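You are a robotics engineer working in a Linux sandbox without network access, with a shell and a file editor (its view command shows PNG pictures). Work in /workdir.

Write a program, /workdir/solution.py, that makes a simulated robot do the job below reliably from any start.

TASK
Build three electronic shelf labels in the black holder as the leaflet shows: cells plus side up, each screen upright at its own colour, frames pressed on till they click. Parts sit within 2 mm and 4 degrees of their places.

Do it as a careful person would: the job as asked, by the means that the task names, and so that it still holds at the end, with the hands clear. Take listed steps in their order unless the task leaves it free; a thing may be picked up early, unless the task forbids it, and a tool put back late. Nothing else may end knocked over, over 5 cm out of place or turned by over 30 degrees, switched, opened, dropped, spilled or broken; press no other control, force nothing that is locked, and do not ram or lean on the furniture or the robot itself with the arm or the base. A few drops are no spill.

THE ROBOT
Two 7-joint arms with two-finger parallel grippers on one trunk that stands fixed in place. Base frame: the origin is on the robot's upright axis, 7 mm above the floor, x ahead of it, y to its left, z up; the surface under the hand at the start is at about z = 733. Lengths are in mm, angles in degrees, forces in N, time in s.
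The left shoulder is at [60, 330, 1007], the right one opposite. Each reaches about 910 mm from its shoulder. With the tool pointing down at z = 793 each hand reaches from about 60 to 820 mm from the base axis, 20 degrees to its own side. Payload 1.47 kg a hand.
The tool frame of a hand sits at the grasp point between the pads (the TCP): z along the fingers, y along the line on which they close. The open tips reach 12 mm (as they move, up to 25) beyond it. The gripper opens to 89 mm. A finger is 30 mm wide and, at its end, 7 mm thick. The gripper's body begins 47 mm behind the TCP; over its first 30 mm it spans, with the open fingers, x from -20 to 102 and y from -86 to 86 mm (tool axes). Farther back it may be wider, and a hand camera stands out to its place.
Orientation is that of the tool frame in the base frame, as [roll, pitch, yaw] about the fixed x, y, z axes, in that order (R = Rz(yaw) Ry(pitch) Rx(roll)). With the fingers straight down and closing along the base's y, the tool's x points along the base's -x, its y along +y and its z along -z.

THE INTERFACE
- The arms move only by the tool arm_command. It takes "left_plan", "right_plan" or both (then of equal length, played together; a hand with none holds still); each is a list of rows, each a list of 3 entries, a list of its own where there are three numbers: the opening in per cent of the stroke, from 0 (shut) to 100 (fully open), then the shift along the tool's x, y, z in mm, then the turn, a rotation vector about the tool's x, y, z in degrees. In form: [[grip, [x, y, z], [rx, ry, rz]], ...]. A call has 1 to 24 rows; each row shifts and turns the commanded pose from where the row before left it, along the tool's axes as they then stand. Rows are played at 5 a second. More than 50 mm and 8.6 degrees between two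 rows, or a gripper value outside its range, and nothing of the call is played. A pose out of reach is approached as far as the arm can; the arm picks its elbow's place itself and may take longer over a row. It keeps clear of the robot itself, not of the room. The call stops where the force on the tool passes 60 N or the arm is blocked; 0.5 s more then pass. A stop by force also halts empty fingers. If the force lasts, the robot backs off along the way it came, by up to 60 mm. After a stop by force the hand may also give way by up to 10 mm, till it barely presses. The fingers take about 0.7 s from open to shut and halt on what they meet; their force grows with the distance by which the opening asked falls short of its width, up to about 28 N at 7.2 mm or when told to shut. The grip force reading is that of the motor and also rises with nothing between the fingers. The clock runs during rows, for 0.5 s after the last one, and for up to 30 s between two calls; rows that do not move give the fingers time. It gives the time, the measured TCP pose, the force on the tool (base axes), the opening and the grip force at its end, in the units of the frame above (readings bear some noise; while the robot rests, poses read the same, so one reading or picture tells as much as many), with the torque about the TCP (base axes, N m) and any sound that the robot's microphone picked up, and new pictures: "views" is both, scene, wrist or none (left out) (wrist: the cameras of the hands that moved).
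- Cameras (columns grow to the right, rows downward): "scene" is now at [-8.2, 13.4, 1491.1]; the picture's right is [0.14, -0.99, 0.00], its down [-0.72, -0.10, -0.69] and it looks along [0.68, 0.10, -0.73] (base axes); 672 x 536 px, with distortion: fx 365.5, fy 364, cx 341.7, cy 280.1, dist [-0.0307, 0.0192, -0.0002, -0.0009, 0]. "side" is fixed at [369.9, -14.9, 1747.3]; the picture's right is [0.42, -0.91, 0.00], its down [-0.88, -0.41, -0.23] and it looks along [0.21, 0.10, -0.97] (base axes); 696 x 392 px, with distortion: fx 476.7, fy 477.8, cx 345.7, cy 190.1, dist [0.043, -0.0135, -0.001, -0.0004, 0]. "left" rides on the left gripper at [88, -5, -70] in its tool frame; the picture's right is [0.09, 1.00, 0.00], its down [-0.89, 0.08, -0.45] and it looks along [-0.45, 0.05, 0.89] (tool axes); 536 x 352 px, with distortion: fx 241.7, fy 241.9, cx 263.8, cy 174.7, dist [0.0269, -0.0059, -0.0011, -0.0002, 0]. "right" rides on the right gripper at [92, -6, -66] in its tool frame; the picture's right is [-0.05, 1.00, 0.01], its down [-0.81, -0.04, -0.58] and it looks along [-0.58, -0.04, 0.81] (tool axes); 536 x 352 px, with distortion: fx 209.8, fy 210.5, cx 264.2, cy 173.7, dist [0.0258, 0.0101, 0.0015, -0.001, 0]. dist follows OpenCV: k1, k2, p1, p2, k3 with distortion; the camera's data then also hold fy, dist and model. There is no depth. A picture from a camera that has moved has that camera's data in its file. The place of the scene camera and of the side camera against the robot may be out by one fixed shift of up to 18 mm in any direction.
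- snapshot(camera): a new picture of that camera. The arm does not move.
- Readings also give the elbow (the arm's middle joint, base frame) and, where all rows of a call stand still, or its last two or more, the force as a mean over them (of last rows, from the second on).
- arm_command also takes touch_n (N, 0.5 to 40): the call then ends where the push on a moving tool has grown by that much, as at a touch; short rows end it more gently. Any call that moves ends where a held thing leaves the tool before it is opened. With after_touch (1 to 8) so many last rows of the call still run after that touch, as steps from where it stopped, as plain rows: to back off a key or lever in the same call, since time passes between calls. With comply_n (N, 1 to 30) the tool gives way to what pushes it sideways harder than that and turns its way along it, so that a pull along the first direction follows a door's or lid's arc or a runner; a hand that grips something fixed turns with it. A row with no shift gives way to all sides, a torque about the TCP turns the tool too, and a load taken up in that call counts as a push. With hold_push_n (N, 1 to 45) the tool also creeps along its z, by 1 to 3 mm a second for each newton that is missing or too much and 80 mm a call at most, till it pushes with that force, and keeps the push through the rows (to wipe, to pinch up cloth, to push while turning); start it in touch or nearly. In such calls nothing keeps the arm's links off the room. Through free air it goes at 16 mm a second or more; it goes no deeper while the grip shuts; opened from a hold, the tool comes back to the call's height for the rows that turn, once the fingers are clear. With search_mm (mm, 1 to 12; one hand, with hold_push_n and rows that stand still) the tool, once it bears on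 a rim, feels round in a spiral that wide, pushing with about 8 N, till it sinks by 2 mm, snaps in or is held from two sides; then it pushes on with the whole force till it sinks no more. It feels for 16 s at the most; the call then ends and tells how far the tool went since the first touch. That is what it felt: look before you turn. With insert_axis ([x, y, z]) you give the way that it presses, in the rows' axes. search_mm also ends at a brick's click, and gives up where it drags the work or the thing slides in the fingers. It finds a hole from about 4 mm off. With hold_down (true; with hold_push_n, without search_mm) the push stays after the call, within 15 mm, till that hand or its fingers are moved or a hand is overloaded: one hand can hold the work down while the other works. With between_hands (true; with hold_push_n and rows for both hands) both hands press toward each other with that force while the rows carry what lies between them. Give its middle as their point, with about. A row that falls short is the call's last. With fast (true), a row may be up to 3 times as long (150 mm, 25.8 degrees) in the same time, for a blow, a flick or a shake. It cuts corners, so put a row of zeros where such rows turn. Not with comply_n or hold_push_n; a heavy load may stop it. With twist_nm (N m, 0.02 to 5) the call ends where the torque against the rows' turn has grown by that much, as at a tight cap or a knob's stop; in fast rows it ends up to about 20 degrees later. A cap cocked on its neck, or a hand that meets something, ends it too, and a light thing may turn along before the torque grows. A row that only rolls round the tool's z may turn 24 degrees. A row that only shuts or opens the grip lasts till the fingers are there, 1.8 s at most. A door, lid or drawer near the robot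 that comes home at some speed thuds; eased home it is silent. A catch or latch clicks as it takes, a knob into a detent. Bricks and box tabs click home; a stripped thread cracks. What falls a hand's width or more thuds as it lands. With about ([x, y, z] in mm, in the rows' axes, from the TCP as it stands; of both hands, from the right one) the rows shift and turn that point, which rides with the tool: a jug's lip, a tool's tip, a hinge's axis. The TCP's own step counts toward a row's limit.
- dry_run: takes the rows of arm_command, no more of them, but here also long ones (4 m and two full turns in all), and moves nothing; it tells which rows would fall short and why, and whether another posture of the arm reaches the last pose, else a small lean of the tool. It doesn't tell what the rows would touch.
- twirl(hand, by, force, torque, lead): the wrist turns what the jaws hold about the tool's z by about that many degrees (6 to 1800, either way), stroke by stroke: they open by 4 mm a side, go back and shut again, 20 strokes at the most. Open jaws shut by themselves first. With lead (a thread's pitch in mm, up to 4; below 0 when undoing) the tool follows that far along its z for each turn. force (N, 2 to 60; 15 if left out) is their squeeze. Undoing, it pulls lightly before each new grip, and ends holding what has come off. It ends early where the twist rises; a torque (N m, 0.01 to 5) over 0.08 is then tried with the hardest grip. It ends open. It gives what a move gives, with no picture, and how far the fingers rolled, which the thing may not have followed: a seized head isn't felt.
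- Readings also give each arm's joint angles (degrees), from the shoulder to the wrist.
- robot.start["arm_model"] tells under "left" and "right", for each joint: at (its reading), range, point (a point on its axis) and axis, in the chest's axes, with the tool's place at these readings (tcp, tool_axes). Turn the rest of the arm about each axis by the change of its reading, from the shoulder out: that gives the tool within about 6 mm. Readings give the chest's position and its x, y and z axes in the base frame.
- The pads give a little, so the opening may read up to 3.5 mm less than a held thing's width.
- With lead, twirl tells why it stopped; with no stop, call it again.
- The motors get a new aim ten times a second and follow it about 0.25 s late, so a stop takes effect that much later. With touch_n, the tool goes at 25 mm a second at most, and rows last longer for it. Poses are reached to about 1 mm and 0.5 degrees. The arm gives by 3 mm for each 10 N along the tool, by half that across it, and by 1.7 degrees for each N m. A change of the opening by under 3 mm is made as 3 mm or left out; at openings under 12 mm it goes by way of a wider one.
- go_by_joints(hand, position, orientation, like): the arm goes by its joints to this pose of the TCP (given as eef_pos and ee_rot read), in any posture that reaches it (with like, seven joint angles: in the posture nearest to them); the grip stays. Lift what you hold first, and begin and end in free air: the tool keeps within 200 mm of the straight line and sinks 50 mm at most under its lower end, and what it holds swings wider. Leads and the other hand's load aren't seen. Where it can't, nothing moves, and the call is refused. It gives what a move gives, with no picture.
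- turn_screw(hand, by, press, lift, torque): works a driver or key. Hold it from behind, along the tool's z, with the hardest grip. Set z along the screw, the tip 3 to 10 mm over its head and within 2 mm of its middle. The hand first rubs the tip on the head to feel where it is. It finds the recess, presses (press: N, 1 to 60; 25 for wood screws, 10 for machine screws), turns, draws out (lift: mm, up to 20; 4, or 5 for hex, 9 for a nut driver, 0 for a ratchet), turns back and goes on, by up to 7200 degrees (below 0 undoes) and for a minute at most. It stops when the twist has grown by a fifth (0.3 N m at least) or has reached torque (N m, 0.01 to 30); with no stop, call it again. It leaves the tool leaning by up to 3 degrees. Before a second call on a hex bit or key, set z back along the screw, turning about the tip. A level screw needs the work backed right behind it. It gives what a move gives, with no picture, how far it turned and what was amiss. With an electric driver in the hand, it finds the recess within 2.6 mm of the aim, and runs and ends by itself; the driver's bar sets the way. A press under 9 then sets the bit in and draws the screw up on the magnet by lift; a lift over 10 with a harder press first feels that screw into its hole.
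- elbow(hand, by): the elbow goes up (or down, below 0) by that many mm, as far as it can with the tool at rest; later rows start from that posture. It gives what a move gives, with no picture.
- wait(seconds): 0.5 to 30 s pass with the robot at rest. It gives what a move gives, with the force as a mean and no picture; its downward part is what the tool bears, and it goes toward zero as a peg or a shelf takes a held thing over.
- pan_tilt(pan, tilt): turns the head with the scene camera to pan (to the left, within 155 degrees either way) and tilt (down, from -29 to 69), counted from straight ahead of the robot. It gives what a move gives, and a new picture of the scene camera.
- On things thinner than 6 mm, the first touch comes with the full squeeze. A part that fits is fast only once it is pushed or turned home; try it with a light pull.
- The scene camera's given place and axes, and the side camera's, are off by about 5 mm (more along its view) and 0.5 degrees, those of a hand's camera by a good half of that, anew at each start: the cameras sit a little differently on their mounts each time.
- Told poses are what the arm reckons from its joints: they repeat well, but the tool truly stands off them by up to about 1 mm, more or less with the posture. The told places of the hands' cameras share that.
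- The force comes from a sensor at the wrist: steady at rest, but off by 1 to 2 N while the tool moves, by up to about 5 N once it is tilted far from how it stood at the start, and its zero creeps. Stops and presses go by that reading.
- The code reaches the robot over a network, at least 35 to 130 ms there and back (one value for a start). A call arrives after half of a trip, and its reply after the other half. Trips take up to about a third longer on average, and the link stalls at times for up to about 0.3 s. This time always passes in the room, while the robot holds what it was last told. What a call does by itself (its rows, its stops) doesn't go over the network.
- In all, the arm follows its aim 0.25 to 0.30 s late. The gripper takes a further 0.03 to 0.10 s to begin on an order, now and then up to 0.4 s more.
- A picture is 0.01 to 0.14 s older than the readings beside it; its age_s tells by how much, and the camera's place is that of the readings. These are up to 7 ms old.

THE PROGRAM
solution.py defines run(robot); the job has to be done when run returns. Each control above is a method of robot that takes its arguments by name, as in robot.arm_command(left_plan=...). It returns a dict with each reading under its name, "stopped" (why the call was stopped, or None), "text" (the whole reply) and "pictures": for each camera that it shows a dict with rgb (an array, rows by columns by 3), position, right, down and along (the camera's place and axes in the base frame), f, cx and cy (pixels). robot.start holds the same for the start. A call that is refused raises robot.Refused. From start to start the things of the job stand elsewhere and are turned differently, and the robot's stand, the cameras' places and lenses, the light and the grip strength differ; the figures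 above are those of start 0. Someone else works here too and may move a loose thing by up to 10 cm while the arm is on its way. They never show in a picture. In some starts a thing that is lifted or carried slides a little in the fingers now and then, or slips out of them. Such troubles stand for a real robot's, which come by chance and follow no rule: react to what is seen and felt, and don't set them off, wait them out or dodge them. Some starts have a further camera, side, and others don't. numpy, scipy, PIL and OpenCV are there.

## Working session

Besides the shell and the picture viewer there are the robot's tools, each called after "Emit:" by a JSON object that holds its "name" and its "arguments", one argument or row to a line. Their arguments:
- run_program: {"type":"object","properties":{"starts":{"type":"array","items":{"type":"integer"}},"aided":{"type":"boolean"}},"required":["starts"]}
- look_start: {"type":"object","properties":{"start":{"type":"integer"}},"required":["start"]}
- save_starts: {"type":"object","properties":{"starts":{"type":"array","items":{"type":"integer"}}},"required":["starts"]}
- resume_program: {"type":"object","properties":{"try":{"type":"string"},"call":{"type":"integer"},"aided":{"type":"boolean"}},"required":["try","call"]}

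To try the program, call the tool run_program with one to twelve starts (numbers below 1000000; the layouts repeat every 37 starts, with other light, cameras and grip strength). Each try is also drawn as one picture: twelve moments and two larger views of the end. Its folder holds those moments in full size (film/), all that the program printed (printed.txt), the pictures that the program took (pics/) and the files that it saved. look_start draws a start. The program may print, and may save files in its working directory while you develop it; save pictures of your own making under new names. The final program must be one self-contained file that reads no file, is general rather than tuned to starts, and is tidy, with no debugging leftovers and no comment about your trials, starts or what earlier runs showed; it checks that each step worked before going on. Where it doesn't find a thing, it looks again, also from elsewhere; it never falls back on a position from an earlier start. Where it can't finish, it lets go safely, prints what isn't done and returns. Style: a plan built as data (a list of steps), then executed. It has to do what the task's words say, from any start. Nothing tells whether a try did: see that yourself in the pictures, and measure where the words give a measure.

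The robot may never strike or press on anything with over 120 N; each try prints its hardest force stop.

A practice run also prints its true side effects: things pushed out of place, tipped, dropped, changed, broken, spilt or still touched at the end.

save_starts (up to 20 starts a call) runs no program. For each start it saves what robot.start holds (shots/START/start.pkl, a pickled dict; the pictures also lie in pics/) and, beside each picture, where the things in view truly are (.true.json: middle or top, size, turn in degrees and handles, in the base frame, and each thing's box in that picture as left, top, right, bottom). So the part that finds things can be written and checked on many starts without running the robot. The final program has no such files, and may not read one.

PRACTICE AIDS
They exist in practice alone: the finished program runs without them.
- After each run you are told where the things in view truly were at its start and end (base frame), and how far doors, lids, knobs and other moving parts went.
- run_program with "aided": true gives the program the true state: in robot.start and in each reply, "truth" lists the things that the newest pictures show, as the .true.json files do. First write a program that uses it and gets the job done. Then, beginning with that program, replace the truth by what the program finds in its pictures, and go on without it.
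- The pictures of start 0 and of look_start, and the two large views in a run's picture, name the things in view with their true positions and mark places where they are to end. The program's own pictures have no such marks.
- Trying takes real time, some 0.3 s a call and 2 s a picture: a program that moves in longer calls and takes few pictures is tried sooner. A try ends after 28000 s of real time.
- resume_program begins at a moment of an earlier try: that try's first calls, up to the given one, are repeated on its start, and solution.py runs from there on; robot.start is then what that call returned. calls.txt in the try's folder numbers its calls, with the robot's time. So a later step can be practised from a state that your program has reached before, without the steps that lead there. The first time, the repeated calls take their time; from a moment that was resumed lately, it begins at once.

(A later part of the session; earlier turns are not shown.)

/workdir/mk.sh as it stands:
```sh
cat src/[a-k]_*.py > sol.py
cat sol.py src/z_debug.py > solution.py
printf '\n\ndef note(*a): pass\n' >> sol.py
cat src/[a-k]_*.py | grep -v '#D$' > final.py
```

```bash
cd /workdir; cat src/d_hand.py src/e_route.py
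```

```text
# ---------------------------------------------------------------- moving

WRIST_OFFSET = (76.0, 247.0)
WRIST_RANGE = (170.0, 638.0)
REST_POSTURE = (-15, -19, -4, 121, -1, 77, -19)
ARM_YIELD = (0.00216, 0.00216, 0.002)
WRIST_YIELD = 0.105
STILL = [0.0, 0.0, 0.0]


class Hand:
    """One arm. aim is the pose that the robot's next rows start from."""

    def __init__(self, robot, side):
        self.robot, self.side = robot, side
        self.outward = 1 if side == 'left' else -1
        chest = Pose(robot.start['chest position'], np.transpose(robot.start['chest axes']))
        self.shoulder = chest(robot.start['arm_model'][side]['point'][0])
        self.rest = Pose(self.shoulder + (360, 130 * self.outward, 50), leaning(0, 0))
        self.reading = robot.start
        self.aim = self.pose
        self.lens = self.pose.inverse()(robot.start['pictures'][side]['position'])
        self.asked_opening = min(self.opening, STROKE)
        self.mount = np.zeros(6)
        self.holder = None
        self.sounds = []

    @property
    def pose(self):
        return tool_pose(self.reading, self.side)

    @property
    def opening(self):
        return self.reading[self.side + '_opening']

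    @property
    def force(self):
        return np.array(self.reading[self.side + '_wrist_force'])

    @property
    def resting(self):
        return np.linalg.norm(self.pose.at - self.rest.at) < 5

    def stretch(self, pose):
        """Distance from shoulder to wrist with the tool at this pose."""
        arm = pose.at - WRIST_OFFSET[1] * pose.axes[:, 2] - self.shoulder
        axial = arm @ pose.axes[:, 2]
        return float(np.hypot(np.sqrt(max(arm @ arm - axial ** 2, 0)) - WRIST_OFFSET[0], axial))

    def bearing(self, pose):
        return heading_of(pose.at - self.shoulder)

    def twist(self, pose):
        """Roughly the last joint's angle at this pose."""
        return wrap(tool_heading(pose) - self.bearing(pose))

    def within_reach(self, pose):
        """The pose, drawn in or pushed out as far as the arm needs."""
        outward = toward(self.bearing(pose))
        for _ in range(200):
            stretch = self.stretch(pose)
            if WRIST_RANGE[0] <= stretch <= WRIST_RANGE[1]:
                break
            pose = pose.shifted(outward * (3 if stretch < WRIST_RANGE[0] else -3))
        return pose

    def lens_at(self, point, heading, lean=30):
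        """The tool pose that brings the camera as near to this point as it can come."""
        axes = leaning(heading, lean)
        return self.within_reach(Pose(point - axes @ self.lens, axes))

    def overhead(self, pose):
        """The pose raised to the height at which the hand travels over everything."""
        return self.within_reach(pose.shifted(UP * max(self.rest.at[2] - 70 - pose.at[2], 0)))

    def _row(self, shift=STILL, rotation=STILL):
        return [100 * self.asked_opening / STROKE, list(shift), list(rotation)]

    def _rows(self, goals, step, angle_step=8.0):
        rows, last = [], self.aim
        for goal in goals:
            start = last
            swing = self.twist(goal) - self.twist(start) + wrap(self.bearing(goal) - self.bearing(start))
            if abs(wrap(swing)) < 10:
                swing = wrap(swing)
            nod = turn_vector((spin(swing) @ start.axes).T @ goal.axes)
            count = 1 + int(max(np.linalg.norm(goal.at - start.at) / step, (abs(swing) + np.linalg.norm(nod)) / angle_step))
            for share in np.arange(1, count + 1) / count:
                pose = Pose(start.at + share * (goal.at - start.at), spin(share * swing) @ start.axes @ turn(share * nod))
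                change, last = last.inverse() @ pose, pose
                rows.append(self._row(change.at.tolist(), turn_vector(change.axes).tolist()))
        return rows

    def _play(self, rows, **options):
        for first in range(0, len(rows), 24):
            self.reading = self.robot.arm_command(**{self.side + '_plan': rows[first:first + 24]}, **options)
            self.sounds.append(self.reading.get('heard') or '')
            if self.sounds[-1] or (self.reading['stopped'] and 'was asked' not in self.reading['stopped']): note('    !', self.sounds[-1], self.reading['stopped'], self.reading['time_s'])  #D
            if self.reading['stopped']:
                self.aim = self.pose
                return False
        return True

    def can_follow(self, goals):
        reply = self.robot.dry_run(**{self.side + '_plan': self._rows(goals, 1000, 60)[:24]})
        if self.side + ' hand would fall short' in reply: note('    dry', reply[self.side + ' hand would fall short'][:150])  #D
        return self.side + ' hand would fall short' not in reply

    def try_move(self, *goals, step=40.0, **options):
        """Pass through the goals; False if the hand was stopped or fell short."""
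        if not self._play(self._rows(goals, step), **options):
            return False
        goal = goals[-1]
        miss, skew = self.pose.at - goal.at, turn_vector(self.pose.axes @ goal.axes.T)
        arrived = np.linalg.norm(miss) < 5
        share = 0.3 if np.linalg.norm(miss) < 1.5 else 1.0
        self.aim = Pose(goal.at + share * miss, turn(share * skew) @ goal.axes)
        if share == 1: note('    off', miss, skew, self.reading[self.side + '_joint angles'])  #D
        return arrived

    def move(self, *goals, **options):
        if not self.try_move(*goals, **options):
            raise Setback(self.reading['stopped'] or f'the {self.side} hand fell short')

    def settle(self, goal, tolerance):
        """Every move ends a little off; hop until one ends close to the goal."""
        for hop in range(12):
            if np.linalg.norm((self.pose.at - goal.at) * (1, 1, 0.4)) < tolerance * (1 + hop / 12):
                return
            self.move(goal.shifted(3 * UP), goal, step=3.5)

    def feel_down(self, goal, force=3.0):
        """Sink slowly till the hand or its load touches; how far above the goal that is."""
        self.try_move(goal, step=1.0, touch_n=force)
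        return self.pose.at[2] - goal.at[2]

    def draw(self, shift):
        """Draw what the finger tips touch along, with a light push."""
        start = self.aim
        self.try_move(start.shifted(-2 * UP), start.shifted(shift - 2.5 * UP), start.shifted(shift), step=1.0)

    def _load(self, pose, force):
        """Push straight down with the tool, which is held up at pose. The arm yields about its shoulder."""
        arm = pose.at - self.shoulder
        moment = np.cross(UP, arm) * force / 1000
        aim = Pose(pose.at + np.cross(moment, arm) * ARM_YIELD - 2 * UP, turn(moment * WRIST_YIELD) @ pose.axes)
        rows, self.aim = self._rows([aim], 12), aim
        return self._play(rows)

    def bear_down(self, forces, travel):
        """Push the held part down ever harder, till it clicks or the pads slide, and ease off; True at a click."""
        start, heard = self.pose, len(self.sounds)
        for force in forces:
            free = self._load(start, force)
            note('      bear', force, self.pose.at - start.at, self.force, self.opening)  #D
            if not free or is_click(self.sounds[heard:]) or start.at[2] - self.pose.at[2] > travel:
                break
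        self.try_move(start.shifted((self.pose.at - start.at) * UP), step=12)
        note('      eased', self.pose.at - start.at, self.force, self.opening)  #D
        return is_click(self.sounds[heard:])

    def press(self, force):
        """Push down once with the finger tips and come back; True at a click. Tips that have slid apart are opened first."""
        start, heard = self.pose, len(self.sounds)
        self._load(start, force)
        note('      press', force, self.pose.at - start.at, self.force, self.opening, self.reading[self.side + '_joint angles'][4:])  #D
        if self.opening > self.asked_opening + 7:
            self.set_opening(self.opening + 10)
        self.try_move(start.shifted(UP), step=15)
        return is_click(self.sounds[heard:])

    def pause(self, rows=2):
        self._play([self._row()] * rows)

    def set_opening(self, opening):
        self.asked_opening = float(np.clip(opening, 0, STROKE))
        self.pause()

    def look(self):
        self.pause(1)
        picture = self.robot.snapshot(camera=self.side)['pictures'][self.side]
        return View(picture, self.mount, self.pose, self.opening)

    def retire(self):
        """Go to the resting place, and undo the joints' drift toward their limits there."""
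        above = self.overhead(self.aim)
        wound = max(abs(self.twist(above)), abs(self.reading[self.side + '_joint angles'][6])) > 110
        self.try_move(self.aim.shifted(25 * UP), above, Pose(self.rest.at, above.axes) if wound else self.rest)
        drift = np.abs(np.subtract(self.reading[self.side + '_joint angles'], REST_POSTURE)).max()
        if drift > 20 and self.pose.at[2] > self.rest.at[2] - 80:
            angles = Rotation.from_matrix(self.rest.axes).as_euler('xyz', degrees=True)
            try:
                self.reading = self.robot.go_by_joints(hand=self.side, position=self.rest.at.tolist(),
                                                       orientation=angles.tolist(), like=list(REST_POSTURE))
                self.aim = self.pose
            except self.robot.Refused:
                self.try_move(self.rest)


def is_click(sounds):
    return any('snap' in sound or 'click' in sound for sound in sounds)


# ---------------------------------------------------------------- choosing how to carry

Leg = namedtuple('Leg', 'cost hand shape grip width start end')
GRIP_DEPTH = {'shell': 5.5, 'cell': 5.0, 'screen': 4.5, 'frame': 5.5}
LEANS = (0, 10, 15, 20, 25, 30, 35, 42)
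USUAL_LEAN = 20
LENGTHWISE, CROSSWISE = (0, 180), (90, 270)
STOPOVER_COST = 8.0


def grip_pose(shape, width, lean):
    """The tool in a part's axes, with the pads' patches of contact centred on the part."""
    depth, slope = GRIP_DEPTH[shape.name], np.radians(lean)
    along = np.linspace(0, 2 * FINGER_HALF_WIDTH, 31)
    setback = np.average(along, weights=np.maximum(depth - along * np.sin(slope), 0)) * np.cos(slope)
    if shape is CELL and lean:
        setback = 4.0
        depth += setback * np.tan(slope)
    return nip_at(np.array([0, -setback, -depth]), 90, lean, width)


def stand_off(tool, rise):
    """The pose behind and above, from which the camera has a clear view of what the tool would take."""
    return tool.shifted(rise * UP - 50 * toward(tool_heading(tool)))


def strain(hand, tool):
    """How awkward this pose is for the arm; infinite if it is out of reach."""
    far, near, twist = hand.stretch(tool.shifted(15 * UP)), hand.stretch(stand_off(tool, 25)), abs(hand.twist(tool))
    if far > WRIST_RANGE[1] or near < WRIST_RANGE[0] or twist > 155:
        return np.inf
    return (max(far - 590, 0) / 25) ** 2 + (max(250 - near, 0) / 45) ** 2 + (twist / 110) ** 2


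def legs(hands, shape, scale, start, end, sides=LENGTHWISE, best_lean=USUAL_LEAN):
    """All ways to take a part from start to end in one grasp, cheapest first."""
    found = []
    for hand, lean, side in product(hands, LEANS[shape is SHELL:], (0,) if shape is CELL else sides):
        width = scale * (shape.width if side % 180 else shape.length)
        grip = Pose(STILL, spin(side)) @ grip_pose(shape, width, lean)
        cost = ((lean - best_lean) / 12) ** 2 + (3 if side % 180 else 0)
        chosen = []
        for pose, may_flip in ((start, False), (end, shape.period == 180)):
            turns = {0: 0, -15: 0.5, 15: 0.5, -30: 2, 30: 2} if shape is CELL else {0: 0, 180: 0} if may_flip else {0: 0}
            price, angle = min((strain(hand, pose.spun(angle) @ grip) + extra, angle) for angle, extra in turns.items())
            cost += price
            chosen.append(pose.spun(angle))
            if np.isinf(cost):
                break
        else:
            found.append(Leg(cost, hand, shape, grip, width, *chosen))
    return sorted(found, key=lambda leg: leg.cost)


def stopover_legs(hands, shape, scale, start, seat, spots, sides):
    """First legs to a spot where the part can be set down and grasped anew, cheapest first."""
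    found = []
    for spot, angle in product(spots, range(0, 360, 30)):
        stop = Pose(spot, spin(start.yaw + angle))
        onward = legs(hands, shape, scale, stop, seat)
        if onward and (angle or apart(spot, start.at) > 20):
            extra = STOPOVER_COST + onward[0].cost + abs(wrap(angle, 180)) / 45
            found += [leg._replace(cost=leg.cost + extra) for leg in legs(hands, shape, scale, start, stop, sides)[:2]]
    return sorted(found, key=lambda leg: leg.cost)
```

```bash
cd /workdir; cat src/f_bench.py src/h_plan.py src/z_debug.py
```

```text
# ---------------------------------------------------------------- what lies where

Seat = namedtuple('Seat', 'kind bay pocket')
Part = namedtuple('Part', 'pose colour quality')
SHAPES = {shape.name: shape for shape in (SHELL, CELL, SCREEN, FRAME)}
SEATS = [Seat(kind, bay, pocket) for kind in SHAPES for bay in BAYS for pocket in ((-1, 1) if kind == 'cell' else (0,))]
SEAT_HEIGHT = {'shell': 8.4, 'cell': 8.1, 'screen': 13.6, 'frame': 17.2}
RIM_HEIGHT = 12.0
STAND_HEIGHT = 12.0
HEIGHTS = (-3.0, 4.5, STAND_HEIGHT, 19.0)
LIKELY, SURE = 0.58, 0.67


class Bench:
    """The holder, the loose parts and the hands that have been measured against the holder."""

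    def __init__(self, robot):
        self.hands = [Hand(robot, side) for side in ('left', 'right')]
        self.ready = []
        self.holder, self.scale = None, 1.0
        self.colours = {}
        self.surveys = 0
        self.loose = {kind: [] for kind in SHAPES}
        self.filled = set()
        self.free_spots = []
        self.mirages = []

    @property
    def table_height(self):
        return self.holder.at[2] - HOLDER.height * self.scale

    def seat_pose(self, seat, holder=None):
        place = np.array([seat.bay * BAY_PITCH + seat.pocket * POCKET_OFFSET, 0, SEAT_HEIGHT[seat.kind]])
        return (holder or self.holder) @ Pose(place * self.scale)

    def colour_for(self, seat):
        return self.colours[seat.bay] if seat.kind == 'screen' else None

    def on_holder(self, point):
        x, y, _ = self.holder.inverse()(point) / self.scale
        return abs(x) < HOLDER.length / 2 and abs(y) < HOLDER.width / 2

    def on_stand(self, point):
        return point[2] > self.holder.at[2] + STAND_HEIGHT - 4.5 and not self.on_holder(point)

    def clear_hands(self, but=None):
        for hand in self.hands:
            if hand is not but and not hand.resting:
                hand.retire()

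    def find_holder(self):
        """Look down from place after place until the holder shows, and from a second viewpoint too."""
        left, right = self.hands
        for x, (hand, y) in product((640, 500, 740), ((right, -130), (right, -450), (left, 150), (left, 480))):
            sightings = []
            while len(sightings) < 2:
                hand.move(hand.lens_at(np.array([x, y, hand.shoulder[2] + 125]), 0))
                view = hand.look()
                found = search_holder(view, view.camera.at - 385 * UP)
                if found is None or found.support < 0.55:
                    break
                sightings.append((view.told, found))
                y += np.copysign(110, found.pose.at[1] - y)
            if len(sightings) == 2 and apart(sightings[0][1].pose.at, found.pose.at) < 30:
                _, self.holder, self.scale = solve_mount(sightings, None)
                self.colours = strip_colours(view, found.pose, found.scale)
                note('holder', self.holder.at, self.holder.yaw, self.scale, [s.support for _, s in sightings], self.colours)  #D
                return
            hand.retire()
        raise Setback('the holder is not to be seen')

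    def calibrate(self, side):
        """Measure a hand's camera mount, the holder and the parts' scale: by views from all round and one touch."""
        hand = next(hand for hand in self.hands if hand.side == side)
        ahead = self.holder.yaw + 90
        touches = [nip_at(self.holder((bay * BAY_PITCH * self.scale, -5, 0)), ahead, lean, 30)
                   for lean, bay in product((USUAL_LEAN, 30, 40), (0, -1, 1))]
        touch = min(touches, key=lambda pose: round(min(strain(hand, pose), 99)))
        if np.isinf(strain(hand, touch)):
            return
        hand.set_opening(STROKE)
        sightings = []
        for place, swing, lean in (((0, -60, 340), 0, 30), ((-110, -40, 240), 0, 30), ((110, -40, 240), 0, 30),
                                   ((30, -60, 200), 45, 30), ((-30, -60, 200), -45, 30), ((0, 10, 170), 0, 15)):
            hand.move(hand.lens_at(self.holder(place), ahead + swing, lean))
            view = hand.look()
            found = fit(view, HOLDER, self.holder, self.scale, (8, 8, 8, 0, 2, 3), 9)
            if found.quality > 0.8:
                sightings.append((view.told, found))
        if len(sightings) < 4:
            raise Setback('the holder does not show clearly')
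        _, holder, _ = solve_mount(sightings, None)
        touch = touch.shifted(holder.at - self.holder.at)
        hand.set_opening(30)
        hand.move(touch.shifted(40 * UP), touch.shifted(14 * UP))
        if hand.feel_down(touch.shifted(-10 * UP), 2) < 1.5:
            raise Setback('the holder is not to be felt')
        hand.mount, holder, scale = solve_mount(sightings, hand.pose(nip(30))[2] + 0.2)
        note('cal', side, len(sightings), 'touch', hand.pose.at[2] - touch.at[2], hand.mount, holder.at, holder.yaw, scale * 100)  #D
        hand.holder = holder
        self.ready.append(hand)
        share = 1 / len(self.ready)
        self.holder = self.holder.blended(holder, share)
        self.scale += share * (scale - self.scale)

    def view_over(self, point, height, hand=None):
        """A picture from this height over the holder's plate, straight above the point, and the hand that took it."""
        hand = hand or min(self.ready, key=lambda hand: apart(hand.shoulder, point))
        self.clear_hands(but=hand)
        goal = hand.lens_at(np.append(point[:2], self.holder.at[2] + height), self.holder.yaw + 90, 25)
        way = [hand.overhead(hand.aim), hand.overhead(goal)] if apart(hand.aim.at, goal.at) > 120 else []
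        hand.asked_opening = STROKE
        hand.move(*way, goal)
        return hand.look(), hand

    def survey(self, *kinds):
        """Look over the whole work place for parts of these kinds, from other viewpoints each time."""
        if not self.ready:
            raise Setback('neither hand reaches the holder')
        shift = 45 * toward(-110 * self.surveys) * (self.surveys > 0)
        self.surveys += 1
        views = [self.view_over(self.holder(shift + (x, y, 0)), 320)[0]
                 for x, y in ((-190, 0), (-170, -190), (0, -170), (170, -190), (190, 0))]
        self.clear_hands()
        for kind in kinds:
            self.loose[kind] = []
            usual = STAND_HEIGHT if kind in ('cell', 'screen') else 0
            for view in views:
                self.take_stock(view, SHAPES[kind], view.camera.at, 290, (usual,) if self.surveys == 1 else HEIGHTS)
            note(kind, 'seen', [(*p.pose.at[:2].round(), p.colour or '', round(p.quality, 2)) for p in self.loose[kind]])  #D

    def take_stock(self, view, shape, middle, extent, heights=HEIGHTS):
        """Remember the parts of this shape that a view shows around middle, other than those built in."""
        seated = [view.project(self.seat_pose(seat).at) for seat in self.filled if seat.kind == shape.name]
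        for height in heights:
            level = np.append(middle[:2], self.holder.at[2] + height)
            for pose, _, quality, _ in search(view, shape, level, extent, self.scale, 8 + len(seated)):
                suspect = self.on_holder(pose.at) or any(apart(pose.at, at) < 15 for at in self.mirages)
                built_in = any(apart(view.project(pose.at), pixel) * view.pixel_size(pose.at) < 0.4 * shape.width for pixel in seated)
                if quality > (SURE if suspect else LIKELY) and not built_in:
                    self.remember(shape, Part(pose, colour_of(view, shape, pose, self.scale), quality))

    def remember(self, shape, part):
        """Add a part to the known ones; of two sightings in one place the clearer one counts."""
        kept = []
        for known in sorted(self.loose[shape.name] + [part], key=lambda known: -known.quality):
            if all(apart(known.pose.at, other.pose.at) > 0.8 * shape.width for other in kept):
                kept.append(known)
        self.loose[shape.name] = kept

    def forget(self, shape, point):
        self.loose[shape.name] = [part for part in self.loose[shape.name] if apart(part.pose.at, point) > 8]


# ---------------------------------------------------------------- the plan

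Step = namedtuple('Step', 'name action arguments')
PLAN = [
    Step('move the hands aside', Builder.clear_hands, ()),
    Step('find the holder', Builder.find_holder, ()),
    Step('measure the left hand against the holder', Builder.calibrate, ('left',)),
    Step('measure the right hand against the holder', Builder.calibrate, ('right',)),
    Step('look over the parts', Builder.survey, tuple(SHAPES)),
    *(Step(f'fit a {seat.kind} in label {seat.bay + 2}', Builder.build_in, (seat,)) for seat in SEATS),
    *(Step(f'press frame {seat.bay + 2} home', Builder.press_home, (seat,)) for seat in SEATS if seat.kind == 'frame'),
]
TIDY_UP = [Step('free the fingers', Builder.recover, ()), PLAN[0]]
ATTEMPTS = 6


def attempt(robot, builder, step):
    try:
        step.action(builder, *step.arguments)
    except (Setback, robot.Refused) as trouble:
        print(f'{step.name}: {trouble}')
        return False
    return True


def run(robot):
    builder = Builder(robot)
    for number, step in enumerate(PLAN):
        for _ in range(ATTEMPTS):
            note(step.name, max(hand.reading['time_s'] for hand in builder.hands))  #D
            done = attempt(robot, builder, step)
            for chore in TIDY_UP:
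                attempt(robot, builder, chore)
            if done:
                break
        else:
            print('Not done:', '; '.join(later.name for later in PLAN[number:]))
            return
    print('All three labels are built and their frames have clicked.')


# ---- development overlay
import pickle, sys, builtins, traceback
np.set_printoptions(precision=2, suppress=True, linewidth=250, legacy='1.25')
_LOG, _VIEWS, _OUT = open('log.txt', 'w'), [], []
def note(*items):
    builtins.print(*['%.2f' % i if isinstance(i, float) else i for i in items], file=_LOG, flush=True)
def print(*items):
    note('>>', *items); _OUT.append(' '.join(map(str, items))[:110])
def _ctx(hand):
    c={'side':hand.side,'holder':hand.holder,'opening':hand.opening};f=sys._getframe(2)
    while f:
        L=f.f_locals
        if isinstance(L.get('seat'),Seat): c.setdefault('seat',tuple(L['seat']))
        if isinstance(L.get('leg'),Leg) and 'grip' not in c: c.update(grip=L['leg'].grip,start=L['leg'].start,end=L['leg'].end)
        if isinstance(L.get('self'),Bench):
            c['scale']=L['self'].scale
            if L['self'].held: c['grip']=L['self'].held.grip
        f=f.f_back
    return c
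_look = Hand.look
def _logged_look(self):
    view = _look(self)
    note('  [view %d]' % len(_VIEWS), sys._getframe(1).f_code.co_name, self.reading['time_s'])
    view.ctx={k:(x.at.tolist(),x.axes.tolist()) if isinstance(x,Pose) else x for k,x in _ctx(self).items()}
    _VIEWS.append((sys._getframe(1).f_code.co_name, {k: (x.astype(np.uint8) if k in ('rgb', 'clear') else (x.at, x.axes) if isinstance(x, Pose) else x) for k, x in view.__dict__.items()}))
    return view
Hand.look = _logged_look
_check = Builder.check
def _logged_check(self, view, seat, hand):
    r = _check(self, view, seat, hand)
    if 'truth' in hand.robot.start and sys._getframe(1).f_code.co_name != 'x':
        T = hand.robot.snapshot(camera=hand.side).get('truth') or []
        c = self.seat_pose(Seat('shell', seat.bay, 0))
        note('     T', *['%s%s t%s' % (t['name'].split()[-1][:2], (self.holder.inverse()(t['centre']) - (seat.bay * BAY_PITCH * self.scale, 0, 0)).round(1), t.get('tilt')) for t in T if 'centre' in t and apart(t['centre'], c.at) < 25 and t['name'].split()[-1] in SHAPES])
    return r
Builder.check = _logged_check
_run = run
def run(robot):
    try:
        _run(robot)
    except Exception:
        note(traceback.format_exc()); _OUT.append('CRASH ' + traceback.format_exc()[-300:])
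    finally:
        pickle.dump(_VIEWS, open('views.pkl', 'wb'))
        builtins.print('\n'.join(_OUT[-8:]))
```

```bash
cd /workdir; cat src/g_job.py
```

```text
# ---------------------------------------------------------------- handling

CARRY_HEIGHT = 28.0
HOVER = 10.0
CLOSE_LOOK = 160.0
FINGER_PLAY = 11.0


class Handler(Bench):
    """Picks parts up, watches them in the fingers and sets them down."""

    def __init__(self, robot):
        super().__init__(robot)
        self.held, self.held_part = None, None
        self.balks = []

    def carried(self, tool, width):
        """The tool pose raised so that its load clears the other parts."""
        return tool.shifted(max(self.holder.at[2] + CARRY_HEIGHT - tool(nip(width))[2], 12) * UP)

    def lookout(self, tool, width):
        return stand_off(self.carried(tool, width), 0)

    def over_rim(self, hand, tool, width, gap):
        """The tool pose raised or lowered so that the finger tips are just above the shells' rims."""
        return tool.shifted((hand.holder.at[2] + RIM_HEIGHT * self.scale + gap - tool(nip(width))[2]) * UP)

    def in_shell(self, point):
        return any((abs(self.seat_pose(seat).inverse()(point)[:2]) < (37, 21)).all() for seat in self.filled if seat.kind == 'shell')

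    def lies_flat(self, shape, pose):
        """Whether this is a thin part with no room for the finger tips under it."""
        return shape.name in ('cell', 'screen') and not self.on_stand(pose.at)

    def shows(self, view, shape, pose, colour):
        return looks_right(view, shape, pose, self.scale) and colour_of(view, shape, pose, self.scale) == colour

    def locate(self, view, shape, guess):
        """The best fit near a guess; a tilt is believed only where it fits much better."""
        level, tilted = (fit(view, shape, guess, self.scale, freedom, 4) for freedom in (LEVEL, FREE))
        return tilted if tilted.quality > level.quality + 0.1 else level

    def approach(self, part, leg):
        """Come close over the part, looking from afar and from near; give its pose. If it has gone, look around for it."""
        hand, shape = leg.hand, leg.shape
        lookout = self.lookout(leg.start @ leg.grip, leg.width)
        hand.asked_opening = min(leg.width + FINGER_PLAY, STROKE)
        hand.move(hand.overhead(lookout), lookout)
        view = hand.look()
        far = self.locate(view, shape, leg.start)
        note('  confirm', far.quality, leg.start.inverse()(far.pose.at), 'h', far.pose.at[2] - self.holder.at[2], far.pose.tilt)  #D
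        if far.quality > SURE and self.shows(view, shape, far.pose, part.colour):
            pose = Pose(far.pose.at, leg.start.axes) if shape is CELL else far.pose.levelled()
            hand.move(self.carried(pose @ leg.grip, leg.width))
            hand.try_move((pose @ leg.grip).shifted(12 * UP), step=4, touch_n=4)
            view = hand.look()
            near = fit(view, shape, far.pose, self.scale, (1, 1, 0.3, 0, 0, 1), 2)
            note('  near', near.quality, far.pose.inverse()(near.pose.at))  #D
            if near.quality > 0.5:
                self.forget(shape, part.pose.at)
                return pose.shifted((near.pose.at - pose.at) / 2)
        self.forget(shape, part.pose.at)
        self.mirages.append(part.pose.at)
        self.take_stock(view, shape, part.pose.at, 130)
        return None

    def pick(self, part, leg):
        """Take the part up. False if it lies otherwise than was thought; what was seen is then remembered."""
        hand, shape = leg.hand, leg.shape
        pose = self.approach(part, leg)
        if pose is None:
            return False
        if self.lies_flat(shape, pose) and not self.lies_flat(shape, leg.start):
            self.remember(shape, part._replace(pose=pose))
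            return False
        try:
            self.grasp(leg, pose)
        except Setback:
            self.remember(shape, part._replace(pose=pose))
            self.balks.append(pose.at)
            raise
        self.held, self.held_part = leg._replace(start=pose, grip=pose.inverse() @ hand.pose), part
        if not self.on_holder(pose.at) and shape.period == 180:
            self.free_spots.append(pose.at[:2])
        hand.move(hand.aim.shifted(6 * UP), self.carried(hand.aim, leg.width), step=6)
        return True

    def grasp(self, leg, pose):
        """Lower the open fingers round the part, as far as they can go, and shut them."""
        hand, take = leg.hand, pose @ leg.grip
        flat = self.lies_flat(leg.shape, pose)
        if flat and self.in_shell(pose.at):
            take, flat = self.over_rim(hand, take, leg.width, 0.4), False
        if hand.try_move(take.shifted(10 * UP), take.shifted(-4 * flat * UP), step=1 if flat else 2, touch_n=3):
            hand.settle(take, 0.6)
        elif hand.pose(nip(leg.width))[2] > pose.at[2] - 3:
            raise Setback('the fingers met something beside the part')
        hand.set_opening(0)
        note('  grip', hand.opening - leg.width, hand.force, 'depth', pose.at[2] - hand.pose(nip(leg.width))[2])  #D
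        if abs(hand.opening - leg.width) > 2.5:
            hand.set_opening(leg.width + FINGER_PLAY)
            raise Setback('the fingers did not catch the part')

    def still_held(self):
        return abs(self.held.hand.opening - self.held.width) < 3

    def measure_grip(self, view, trust):
        """Measure how the part sits in the fingers now; True if it has slid. trust: the weight of a small change."""
        leg = self.held
        if not self.still_held():
            raise Setback('the part has slipped out of the fingers')
        expected = view.tool @ leg.grip.inverse()
        tips = (0, -8, 8) if leg.shape.period else (0,)
        freedom = (0.5, 0.8, 2.5, 5, 0.5, 0.5) if leg.shape.period else (0.5, 0.8, 2.5, 0, 0, 0)
        fits = [fit(view, leg.shape, expected @ Pose((0, 0, sag), turn((tip, 0, 0))), self.scale, freedom, 1.5)
                for sag, tip in product((0, -2.5, -5), tips)]
        changes = [expected.inverse() @ found.pose for found in fits]
        best = np.argmax([found.quality - abs(change.at) @ (0.02, 0.02, 0.005) - 0.003 * change.tilt
                          for found, change in zip(fits, changes)])
        note('  in hand', fits[best].quality, changes[best].at, turn_vector(changes[best].axes))  #D
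        if fits[best].quality < 0.3:
            raise Setback('the part does not show in the fingers')
        clear = fits[best].quality > LIKELY
        slid = clear and (np.linalg.norm(changes[best].at) > 2.2 or changes[best].tilt > 5)
        pose = expected.blended(fits[best].pose, 1 if slid else trust * clear)
        self.held = leg._replace(grip=pose.inverse() @ view.tool)
        view.hide(corners(leg.shape, pose, self.scale))
        return slid

    def hover(self, pose):
        """Bring the held part over this pose and measure it once more there, for it may have slid on the way."""
        hand = self.held.hand
        hand.move(self.carried(pose @ self.held.grip, self.held.width), step=25)
        for _ in range(3):
            hand.move((pose @ self.held.grip).shifted(self.hover_height() * UP), step=4, touch_n=4)
            if not self.measure_grip(hand.look(), 0.5):
                return

    def hover_height(self):
        return HOVER + 5 * (self.held.shape is CELL)

    def lower(self, pose):
        """Lower the hovering part till it rests; how far above the pose that is."""
        hand, put = self.held.hand, pose @ self.held.grip
        hand.settle(put.shifted(HOVER * UP), 0.35)
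        gap = hand.feel_down(put.shifted(-4 * UP)) - 4
        note('  down', hand.pose.at - put.at, hand.force)  #D
        return gap

    def let_go(self):
        leg, self.held = self.held, None
        leg.hand.set_opening(leg.width + 7)
        leg.hand.move(self.carried(leg.hand.aim, leg.width), step=8)

    def set_aside(self, pose):
        """Set the held part down outside the holder."""
        leg = self.held
        put = pose @ leg.grip
        leg.hand.move(self.carried(leg.hand.aim, leg.width), self.carried(put, leg.width), step=25)
        if leg.hand.try_move(put.shifted(HOVER * UP), step=3, touch_n=3):
            self.lower(pose)
        self.remember(leg.shape, self.held_part._replace(pose=pose))
        self.free_spots = [spot for spot in self.free_spots if apart(spot, pose.at) > 60]
        self.let_go()

    def spots_for(self, shape):
        return [np.append(spot, self.table_height + shape.height * self.scale) for spot in self.free_spots]

    def recover(self):
        """After a setback: put back what is still held, or look for what has slipped out."""
        leg = self.held
        if leg and self.still_held():
            spots = self.spots_for(leg.shape) if self.on_holder(leg.start.at) else []
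            try:
                self.set_aside(Pose(min(spots, key=lambda spot: apart(spot, leg.start.at), default=leg.start.at), leg.start.axes))
            except Setback:
                if self.held and self.still_held():
                    leg.hand.feel_down(leg.hand.aim.shifted((self.table_height - leg.hand.aim.at[2]) * UP))
        if self.held:
            place = (leg.hand.pose @ leg.grip.inverse()).at
            if not self.still_held():
                leg.hand.try_move(leg.hand.aim.shifted(10 * UP))
            self.let_go()
            self.take_stock(self.view_over(place, CLOSE_LOOK + 50, leg.hand)[0], leg.shape, place, 150)
            note('  LOST at', place, [(*p.pose.at.round(), p.colour or '', round(p.quality, 2)) for p in self.loose[leg.shape.name]])  #D


# ---------------------------------------------------------------- building

TAMPING = {'cell': (15, 24, 34, 46), 'screen': (5, 10)}
GRIPPED_PRESS = (9, 16, 22, 28)
TOP_PRESS = (27, 36, 44, 50, 55)
NUDGES = ((0, 0), (0, 1), (0, -1), (1, 0), (-1, 0))


class Builder(Handler):
    """Takes parts to their seats and checks them there."""

    def __init__(self, robot):
        super().__init__(robot)
        self.clicked = set()

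    def start_pose(self, shape, part):
        """A cell is taken with the hand pointing outward, which keeps the wrist over the cleared work place."""
        if shape is CELL:
            return Pose(part.pose.at, spin(heading_of(part.pose.at - self.holder((0, -500, 0))) - 90))
        return part.pose

    def choose_part(self, seat):
        """The loose part for this seat: first one astray on the holder, else so that the other seats are served well too."""
        shape, colour = SHAPES[seat.kind], self.colour_for(seat)
        others = [self.seat_pose(other) for other in SEATS
                  if other.kind == seat.kind and other != seat and other not in self.filled and colour is None]

        def candidates():
            return [part for part in self.loose[seat.kind]
                    if part.colour == colour and all(apart(part.pose.at, other.at) > 3 for other in others)]

        if not candidates():
            self.survey(seat.kind)
        parts = candidates()
        if not parts:
            raise Setback('no such part is to be seen')
        for part in parts:
            if self.on_holder(part.pose.at):
                return part
        costs = [[min([leg.cost for leg in legs(self.ready, shape, self.scale, self.start_pose(shape, part), end)]
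                      + [2 * STOPOVER_COST]) + 200 * max(0.75 - part.quality, 0) * (1 if number else 2) for part in parts]
                 for number, end in enumerate([self.seat_pose(seat)] + others[:len(parts) - 1])]
        return parts[linear_sum_assignment(costs)[1][0]]

    def choose_leg(self, shape, part, end, direct=True):
        """The cheapest carry that the arm can follow, to the end or to a stopover. A grasp that balked is varied."""
        start = self.start_pose(shape, part)
        balks = sum(apart(at, start.at) < 15 for at in self.balks)
        across = shape is not CELL and balks % 3 == 2
        if shape is CELL:
            start = start.spun((0, 50, -50, 90)[balks % 4])
        lean = 0 if self.lies_flat(shape, start) else USUAL_LEAN
        choices = legs(self.ready, shape, self.scale, start, end, best_lean=lean)[:8] if direct and not across else []
        if len(choices) < 8 or choices[0].cost > 3:
            spots = self.spots_for(shape) + [start.at] * (not self.on_holder(start.at) and not across)
            sides = CROSSWISE if across else LENGTHWISE + CROSSWISE
            choices += stopover_legs(self.ready, shape, self.scale, start, end, spots, sides)[:8]
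        for leg in sorted(choices, key=lambda leg: leg.cost):
            take, put = leg.start @ leg.grip, leg.end @ leg.grip
            first, second = self.lookout(take, leg.width), self.lookout(put, leg.width)
            if leg.hand.can_follow([leg.hand.overhead(first), first, take, self.carried(take, leg.width), second, put]):
                note('  leg', leg.hand.side, 'cost', leg.cost, 'lean', 180 - leg.grip.tilt, 'twist', leg.hand.twist(take), leg.start.at, leg.end.at)  #D
                return leg
        self.balks.append(start.at)
        self.mirages.append(start.at)
        self.forget(shape, part.pose.at)
        raise Setback('the part is out of reach')

    def measure_seat(self, view, seat, hand):
        """The seat as this view shows it; it goes by the shell where that can be seen."""
        found = fit(view, HOLDER, hand.holder, self.scale, (2, 2, 0.3, 0, 0, 0.5))
        holder = found.pose if found.quality > SURE else hand.holder
        pose = self.seat_pose(seat, holder)
        if seat.kind != 'shell':
            bay = self.seat_pose(Seat('shell', seat.bay, 0), holder)
            shell = fit(view, SHELL, bay, self.scale, (0.5, 0.5, 0.2, 0, 0, 0.7), 1.5)
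            note('  holder', found.quality, self.seat_pose(seat, hand.holder).inverse()(pose.at), 'shell', shell.quality, bay.inverse()(shell.pose.at), shell.pose.yaw - bay.yaw)  #D
            if shell.quality > 0.4:
                pose = shell.pose @ bay.inverse() @ pose
        return pose

    def check(self, view, seat, hand):
        """How far off the middle of this seat its part lies. None if it is not there: the seat then counts as open."""
        shape = SHAPES[seat.kind]
        pose = self.seat_pose(seat, fit(view, HOLDER, hand.holder, self.scale, (2, 2, 0.3, 0, 0, 0.5)).pose)
        if seat.kind in TAMPING:
            found, limit = fit(view, shape, pose, self.scale, (3, 3, 0.3, 0, 0, 3), 4), 4.0
        else:
            found, limit = self.locate(view, shape, pose), 2.2
        off = pose.inverse() @ found.pose
        seated = (found.quality > LIKELY and self.shows(view, shape, found.pose, self.colour_for(seat))
                  and max(apart(off.at, STILL), abs(off.at[2]) - 0.5, off.tilt, abs(off.yaw) * (shape is not CELL)) < limit)
        note('  SEATED' if seated else '  NOT SEATED', seat.kind, found.quality, off.at, turn_vector(off.axes))  #D
        self.forget(shape, pose.at)
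        if seated:
            self.filled.add(seat)
            return (found.pose.at - pose.at) * (1, 1, 0)
        self.filled.discard(seat)
        self.take_stock(view, shape, pose.at, 100)
        return None

    def inspect(self, seat, hand=None):
        """Whether the part sits in its seat: by sight, and for the inner parts by touch too."""
        view, hand = self.view_over(self.seat_pose(seat).at, CLOSE_LOOK, hand)
        off = self.check(view, seat, hand)
        if off is not None and seat.kind in TAMPING:
            self.doubt(seat)
            if self.tamp(seat, hand, off):
                self.forget(SHAPES[seat.kind], self.seat_pose(seat).at)
                self.filled.add(seat)
        return seat in self.filled

    def doubt(self, *seats):
        """Count the parts in these seats as loose until they have been inspected again."""
        for seat in seats:
            self.filled.discard(seat)
            self.remember(SHAPES[seat.kind], Part(self.seat_pose(seat), self.colour_for(seat), 1.0))

    def tamp(self, seat, hand, off):
        """With the shut finger tips, draw a part over its seat and press it ever harder; True once it is felt to be down."""
        hand, tool = self.press_tool(seat, 0, product([hand] + self.ready, (30, 40, 20)))
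        self.clear_hands(but=hand)
        hand.asked_opening = 0
        hand.move(tool.shifted(40 * UP), tool.shifted(9 * UP))
        gaps = [hand.feel_down(tool.shifted(-3 * UP), 2) - 3]
        if gaps[0] > 1 and np.linalg.norm(off) > 1.4:
            hand.draw(-off)
            note('  DRAW', off)  #D
        for force in TAMPING[seat.kind]:
            hand.press(force)
            hand.try_move(tool.shifted((gaps[-1] + 4) * UP))
            gaps.append(hand.feel_down(tool.shifted(-3 * UP), 2) - 3)
            if not 0.35 * (len(gaps) - 1) < gaps[-1] < 3.7:
                break
        hand.try_move(tool.shifted(25 * UP))
        note('  TAMP', seat.kind, hand.side, 180 - tool.tilt, np.array(gaps))  #D
        return gaps[-1] < 1.1

    def beneath(self, seat):
        """The seats of the layer that this one rests on."""
        kinds = list(SHAPES)
        return [other for other in SEATS if other.bay == seat.bay and seat not in self.clicked
                and kinds.index(other.kind) == kinds.index(seat.kind) - 1]

    def place(self, seat):
        hand, shape, width = self.held.hand, self.held.shape, self.held.width
        hand.move(self.lookout(self.held.end @ self.held.grip, width), step=25)
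        view = hand.look()
        self.measure_grip(view, 0.7)
        if shape is not CELL and any(self.check(view, other, hand) is None for other in self.beneath(seat)):
            raise Setback('the part beneath has left its seat')
        pose = self.measure_seat(view, seat, hand).spun(self.held.end.yaw - self.holder.yaw)
        self.hover(pose)
        if shape is CELL:
            put = self.over_rim(hand, pose @ self.held.grip, width, 0.8)
            hand.move(put, step=2, touch_n=4)
            hand.settle(put, 0.25)
        elif not any(self.lower(pose @ Pose((*nudge, 0))) < 4.2 for nudge in NUDGES):
            self.doubt(*self.beneath(seat))
            raise Setback('the part does not go down into its seat')
        elif shape is FRAME and seat not in self.clicked and self.still_held() and hand.bear_down(GRIPPED_PRESS, 2.0):
            self.clicked.add(seat)
        self.let_go()

    def build_in(self, seat):
        """Bring a part to this seat, by way of stopovers if need be, and see it sit there."""
        for other in self.beneath(seat):
            self.build_in(other)
        end = self.seat_pose(seat)
        for _ in range(6):
            if seat in self.filled:
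                return
            part = self.choose_part(seat)
            if apart(part.pose.at, end.at) < 4:
                if self.inspect(seat):
                    return
                part = self.choose_part(seat)
            self.clear_hands()
            leg = self.choose_leg(SHAPES[seat.kind], part, end)
            if not self.pick(part, leg):
                continue
            if apart(leg.end.at, end.at) > 1:
                in_place = apart(leg.end.at, leg.start.at) < 1
                self.set_aside(Pose(self.held.start.at if in_place else leg.end.at, leg.end.axes))
                continue
            self.place(seat)
            if self.inspect(seat, leg.hand):
                return
        raise Setback('the part is not in its seat')

    def press_tool(self, seat, opening, choices):
        """The first of these (hand, lean) choices that reaches the top of the seated part: the hand and its pose."""
        for hand, lean in choices:
            tool = nip_at(self.seat_pose(seat, hand.holder).at, hand.holder.yaw + 90, lean, opening)
            if np.isfinite(strain(hand, tool)) and hand.can_follow([tool.shifted(40 * UP), tool]):
                return hand, tool
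        raise Setback('the part cannot be reached for pressing')

    def press_top(self, seat):
        """Press the frame ever harder, with a finger tip on each of its ends; True at a click.

        The hand leans far, since a hard push along open fingers folds their tips.
        """
        opening = (FRAME.length - 15.5) * self.scale
        self.clear_hands()
        hands = sorted(self.ready, key=lambda hand: apart(hand.shoulder, self.seat_pose(seat).at))
        hand, tool = self.press_tool(seat, opening, [(hand, lean) for lean in (62, 55, 48, 40) for hand in hands])
        note('  top', hand.side, opening, 180 - tool.tilt)  #D
        hand.asked_opening = opening
        hand.move(hand.overhead(tool), tool.shifted(15 * UP))
        clicked = False
        for force in TOP_PRESS:
            hand.set_opening(opening)
            hand.settle(tool.shifted(7 * UP), 0.5)
            gap = hand.feel_down(tool.shifted(-3 * UP), 2) - 3
            note('  top gap', gap)  #D
            clicked = gap < 3.5 and hand.press(force)
            hand.set_opening(opening + 22)
            hand.try_move(tool.shifted(12 * UP), step=6)
            if clicked or gap >= 3.5:
                break
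        self.clear_hands()
        return clicked

    def press_home(self, seat):
        """Have the frame click, and see that the label still sits in the holder. A frame that will not click is refitted."""
        self.build_in(seat)
        if seat not in self.clicked and self.press_top(seat):
            self.clicked.add(seat)
        if not self.inspect(seat):
            raise Setback('the frame has left its seat')
        if seat not in self.clicked:
            self.take_off(seat)
            raise Setback('the frame did not click')

    def take_off(self, seat):
        """Lay the frame aside, so that what lies beneath can be inspected."""
        self.doubt(seat)
        part = self.choose_part(seat)
        self.clear_hands()
        leg = self.choose_leg(FRAME, part, part.pose, direct=False)
        if self.pick(part, leg):
            self.doubt(*self.beneath(seat))
            self.set_aside(leg.end)
```

View /workdir/start0/pics/000_right.png

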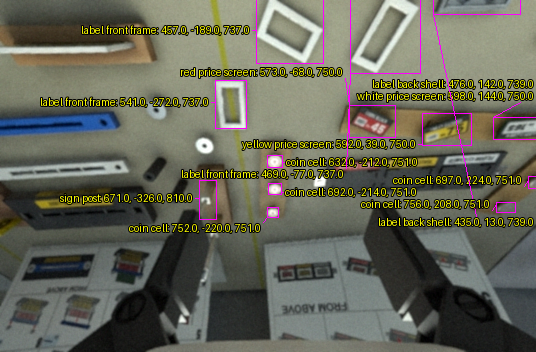

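```bash
cd /workdir; cat mkexp.py show.py lv.py lg.sh st.py; ls exp; ls runs/038_start54; grep -n "LOST" -B12 -A40 runs/038_start54/log.txt | cut -c1-200 | head -90
```

```text
"usage: mkexp.py RUN file.py : solution.py = program + state of RUN + experiment(builder)"
import sys,re,os,pickle,numpy as np
run,f=sys.argv[1:3]
os.system('sh mk.sh')
log=open(f'runs/{run}/log.txt').read()
num=lambda t:[float(x) for x in t.split()]
cal={}
for m in re.finditer(r'^cal (\w+) \d+ touch \S+ \[(.*?)\] \[(.*?)\] (\S+) (\S+)',log,re.M):
    cal[m[1]]=(num(m[2]),num(m[3]),float(m[4]),float(m[5])/100)
src=open('solution.py').read()
src+=f'''
CAL={cal}
def restore(robot):
    st=robot.start
    st.setdefault('chest position',[0,0,1007.1]);st.setdefault('chest axes',np.eye(3).tolist())
    st['arm_model']={{s:{{'point':[[60,y,0]]}} for s,y in(('left',330),('right',-330))}}
    st['pictures']={{s:{{'position':tool_pose(st,s)((90,-5,-68))}} for s in('left','right')}}
    b=Builder(robot)
    for h in b.hands:
        if h.side in CAL: h.holder=Pose(CAL[h.side][1],spin(CAL[h.side][2]));h.mount=np.array(CAL[h.side][0]);b.ready.append(h)
    c=list(CAL.values())
    b.holder=Pose(np.mean([x[1] for x in c],0),spin(np.mean([x[2] for x in c])));b.scale=np.mean([x[3] for x in c])
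    b.colours={{-1:'white',0:'yellow',1:'red'}}
    return b
'''+open(f).read()+'''
def _run(robot): experiment(restore(robot))
'''
open('solution.py','w').write(src)
"show.py RUN i j k ... : crops around the seat"
from lv import *
import sys
V=load(sys.argv[1]);ims=[]
for i in map(int,sys.argv[2:]):
    t,v=V[i];c=v.ctx;H=Pose(*c['holder']);k=c.get('scale',1);s=c['seat']
    p=H((s[1]*BAY_PITCH*k,0,14));u,w=v.project(p);r=55/v.pixel_size(p)
    z=440/(2*r);M=np.array([[z,0,220-z*u],[0,z,160-z*w]])
    ims.append(txt(cv2.warpAffine(v.rgb,M,(440,300),flags=cv2.INTER_CUBIC),f'{i} {t} {s}'))
grid(ims,3,'v/a.png')
from sol import *
import pickle,glob
from vw import *
np.set_printoptions(precision=2,suppress=True,linewidth=200)
def load(run):
    out=[]
    for t,d in pickle.load(open(glob.glob(f'runs/{run}/views.pkl')[0],'rb')):
        v=View.__new__(View)
        v.__dict__={k:(x.astype(np.float32) if k in('rgb','clear') else Pose(*x) if isinstance(x,tuple) else x) for k,x in d.items()}
        out.append((t,v))
    return out
def ortho(v,pose,w,h,res,z=0):
    u=(np.arange(int(w/res))+.5)*res-w/2;vv=h/2-(np.arange(int(h/res))+.5)*res
    return v.sample(pose(np.stack(np.broadcast_arrays(u[None,:],vv[:,None],z),-1)))[0]
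# lg.sh RUN from to : compact log
awk "/$2/{p=1} p&&/$3/&&!/$2/{exit} p" runs/$1/log.txt | grep -vE "^    off|^    !  stopped.*was asked" | sed -E 's/stopped in row ([0-9]+) \((.)[a-z]+ hand\): the force on the tool changed.*tool got/TOUCH r\1/; s/; the commanded pose is now the measured one//; s/\[ +/[/g; s/ +/ /g' | cut -c1-${4:-150}
"st.py PREFIX : compact per-run statistics"
import sys,re,glob,numpy as np
for r in sorted(glob.glob(f'runs/{sys.argv[1]}*'),key=lambda r:int(r.split('start')[1])):
    L=open(r+'/log.txt').read();f=lambda p:re.findall(p,L,re.M);n=lambda t:[float(x) for x in t.split()]
    print(r[5:],'scale',f(r'^cal .* (\S+)$')[:1],'cells',' '.join('%.1f/%d'%(n(g)[-1],len(n(g))-1) for g in f(r'TAMP cell .*\[(.*)\]')),'| scr',' '.join('%.1f'%n(g)[-1] for g in f(r'TAMP screen .*\[(.*)\]')),
      '| top',' '.join('%.1f'%float(x) for x in f(r'top gap (\S+)')),'| snaps',len(f('! snap')),'surveys',len(f(' seen ')),'legs',len(f('  leg ')))
    step=''
    for l in L.split('\n'):
        if re.match('(fit|press) ',l): step=l.replace('fit a ','').replace(' in label ','').replace('press frame ','press').replace(' home','')
        m=re.match(r'  in hand (\S+) \[(.*?)\] \[(.*?)\]',l)
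        if (m and (float(m[1])<.55 or np.linalg.norm(n(m[2]))>3 or abs(n(m[3])[0])>6)) or re.search(r'NOT SEATED|DRAW|LOST|^>> (?!All)|thud|Traceback|Error|confirm 0\.[0-6]|near 0\.[0-4]',l) or (l.startswith('    !') and 'changed' not in l and 'snap' not in l and not (step[:2]=='pr' and 'held thing' in l)): print('    ',step,re.sub(' +',' ',l)[:105])
c1.py
lib4.py
lib6.py
p1.py
p2.py
p3.py
p4.py
p5.py
p6.py
p7.py
p8.py
x30.py
x31.py
x32.py
x33.py
calls.txt
film
film.png
log.txt
pics
printed.txt
solution.py
views.pkl
161-  TAMP cell right 30.00 [0.64 0.14]
162-    off [ 0.33 -0.81 -1.5 ] [-0.  -0.   0.2] [-20.3, -18.6, 0.3, 121.2, 0.1, 77.5, -20.2]
163-fit a cell in label 3 421.80
164-  leg right cost 0.15 lean 20.00 twist -34.26 [ 694.58 -295.62  767.76] [ 683.17 -126.17  764.44]
165-  [view 55] approach 426.70
166-  confirm 0.96 [ 0.97 -0.01 -1.27] h 10.21 0.00
167-  [view 56] approach 429.90
168-  near 0.97 [ 0.04 -0.27  0.14]
169-  grip -0.17 [0.1 0.2 0.2] depth 5.65
170-    !  stopped in row 5 (right hand): the held thing left the tool; the commanded pose is now the measured one 435.20
171->> fit a cell in label 3: stopped in row 5 (right hand): the held thing left the tool; the commanded pose is now the measured one
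172-  [view 57] view_over 440.50
173:  LOST at [ 693.44 -296.19  789.46] [(637.0, -298.0, 768.0, '', 0.96), (693.0, -257.0, 753.0, '', 0.71), (576.0, -73.0, 768.0, '', 0.63)]
174-fit a cell in label 3 445.80
175-  leg right cost 0.17 lean 20.00 twist -37.69 [ 637.47 -297.65  768.12] [ 683.17 -126.17  764.44]
176-  [view 58] approach 449.70
177-  confirm 0.97 [ 0.84 -0.35 -1.45] h 10.39 0.00
178-  [view 59] approach 452.80
179-  near 0.97 [ 0.04 -0.36  0.17]
180-  grip -0.17 [-0.2 -0.3  0.1] depth 6.95
181-  [view 60] place 461.90
182-  in hand 0.97 [-0.88  0.22  0.65] [0. 0. 0.]
183-  holder 0.94 [-0.2  -0.31  0.52] shell 0.95 [-0.12  0.95 -0.24] 0.05
184-  [view 61] hover 465.40
185-  in hand 0.96 [-0.2  -0.01  0.16] [0. 0. 0.]
186-  [view 62] view_over 474.00
187-  SEATED cell 0.98 [-0.1   1.1   0.17] [ 0.  0. -0.]
188-      press 15 [-1.   0.3 -2.5] [-0.7 -0.9 14.6] 0.00 [-70.3, 27.3, 79.2]
189-      press 24 [ 0.   0.1 -0.5] [ 1.3 -1.7 25.3] 0.00 [-70.6, 26.8, 79.9]
190-  TAMP cell right 30.00 [2.54 0.54 0.34]
191-fit a cell in label 3 495.20
192-  leg right cost 0.14 lean 0.00 twist -34.57 [ 692.51 -256.54  752.67] [ 680.12 -154.81  764.44]
193-    off [-1.74  0.5   0.63] [-0.09  0.05  0.16] [2.4, 34.4, 8.4, 96.2, -6.3, 49.9, 41.2]
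194-  [view 63] approach 501.00
195-  confirm 0.96 [ 0.15 -0.01 -1.18] h -4.80 0.00
196-  [view 64] approach 505.10
197-  near 0.96 [-0.02 -0.04  0.06]
198->> fit a cell in label 3: the fingers met something beside the part
199-    off [-0.57 -0.11 -1.8 ] [ 0.1 -0.1 -0.1] [-14.9, -19.0, -4.3, 121.5, -1.3, 77.4, -18.6]
200-fit a cell in label 3 511.60
201-  leg right cost 0.06 lean 0.00 twist 15.43 [ 692.42 -256.65  751.52] [ 680.12 -154.81  764.44]
202-  [view 65] approach 516.50
203-  confirm 0.95 [-0.14 -0.27 -0.35] h -5.11 0.00
204-  [view 66] approach 520.50
205-  near 0.96 [ 0.27 -0.55  0.15]
206->> fit a cell in label 3: the fingers met something beside the part
207-fit a cell in label 3 527.50
208-  leg right cost 0.63 lean 0.00 twist -84.60 [ 691.91 -256.85  751.25] [ 680.12 -154.81  764.44]
209-  [view 67] approach 532.70
210-  confirm 0.95 [-1.1   0.5  -0.19] h -5.23 0.00
211-  [view 68] approach 536.70
212-  near 0.96 [ 0.01 -0.39  0.18]
213->> fit a cell in label 3: the fingers met something beside the part
```

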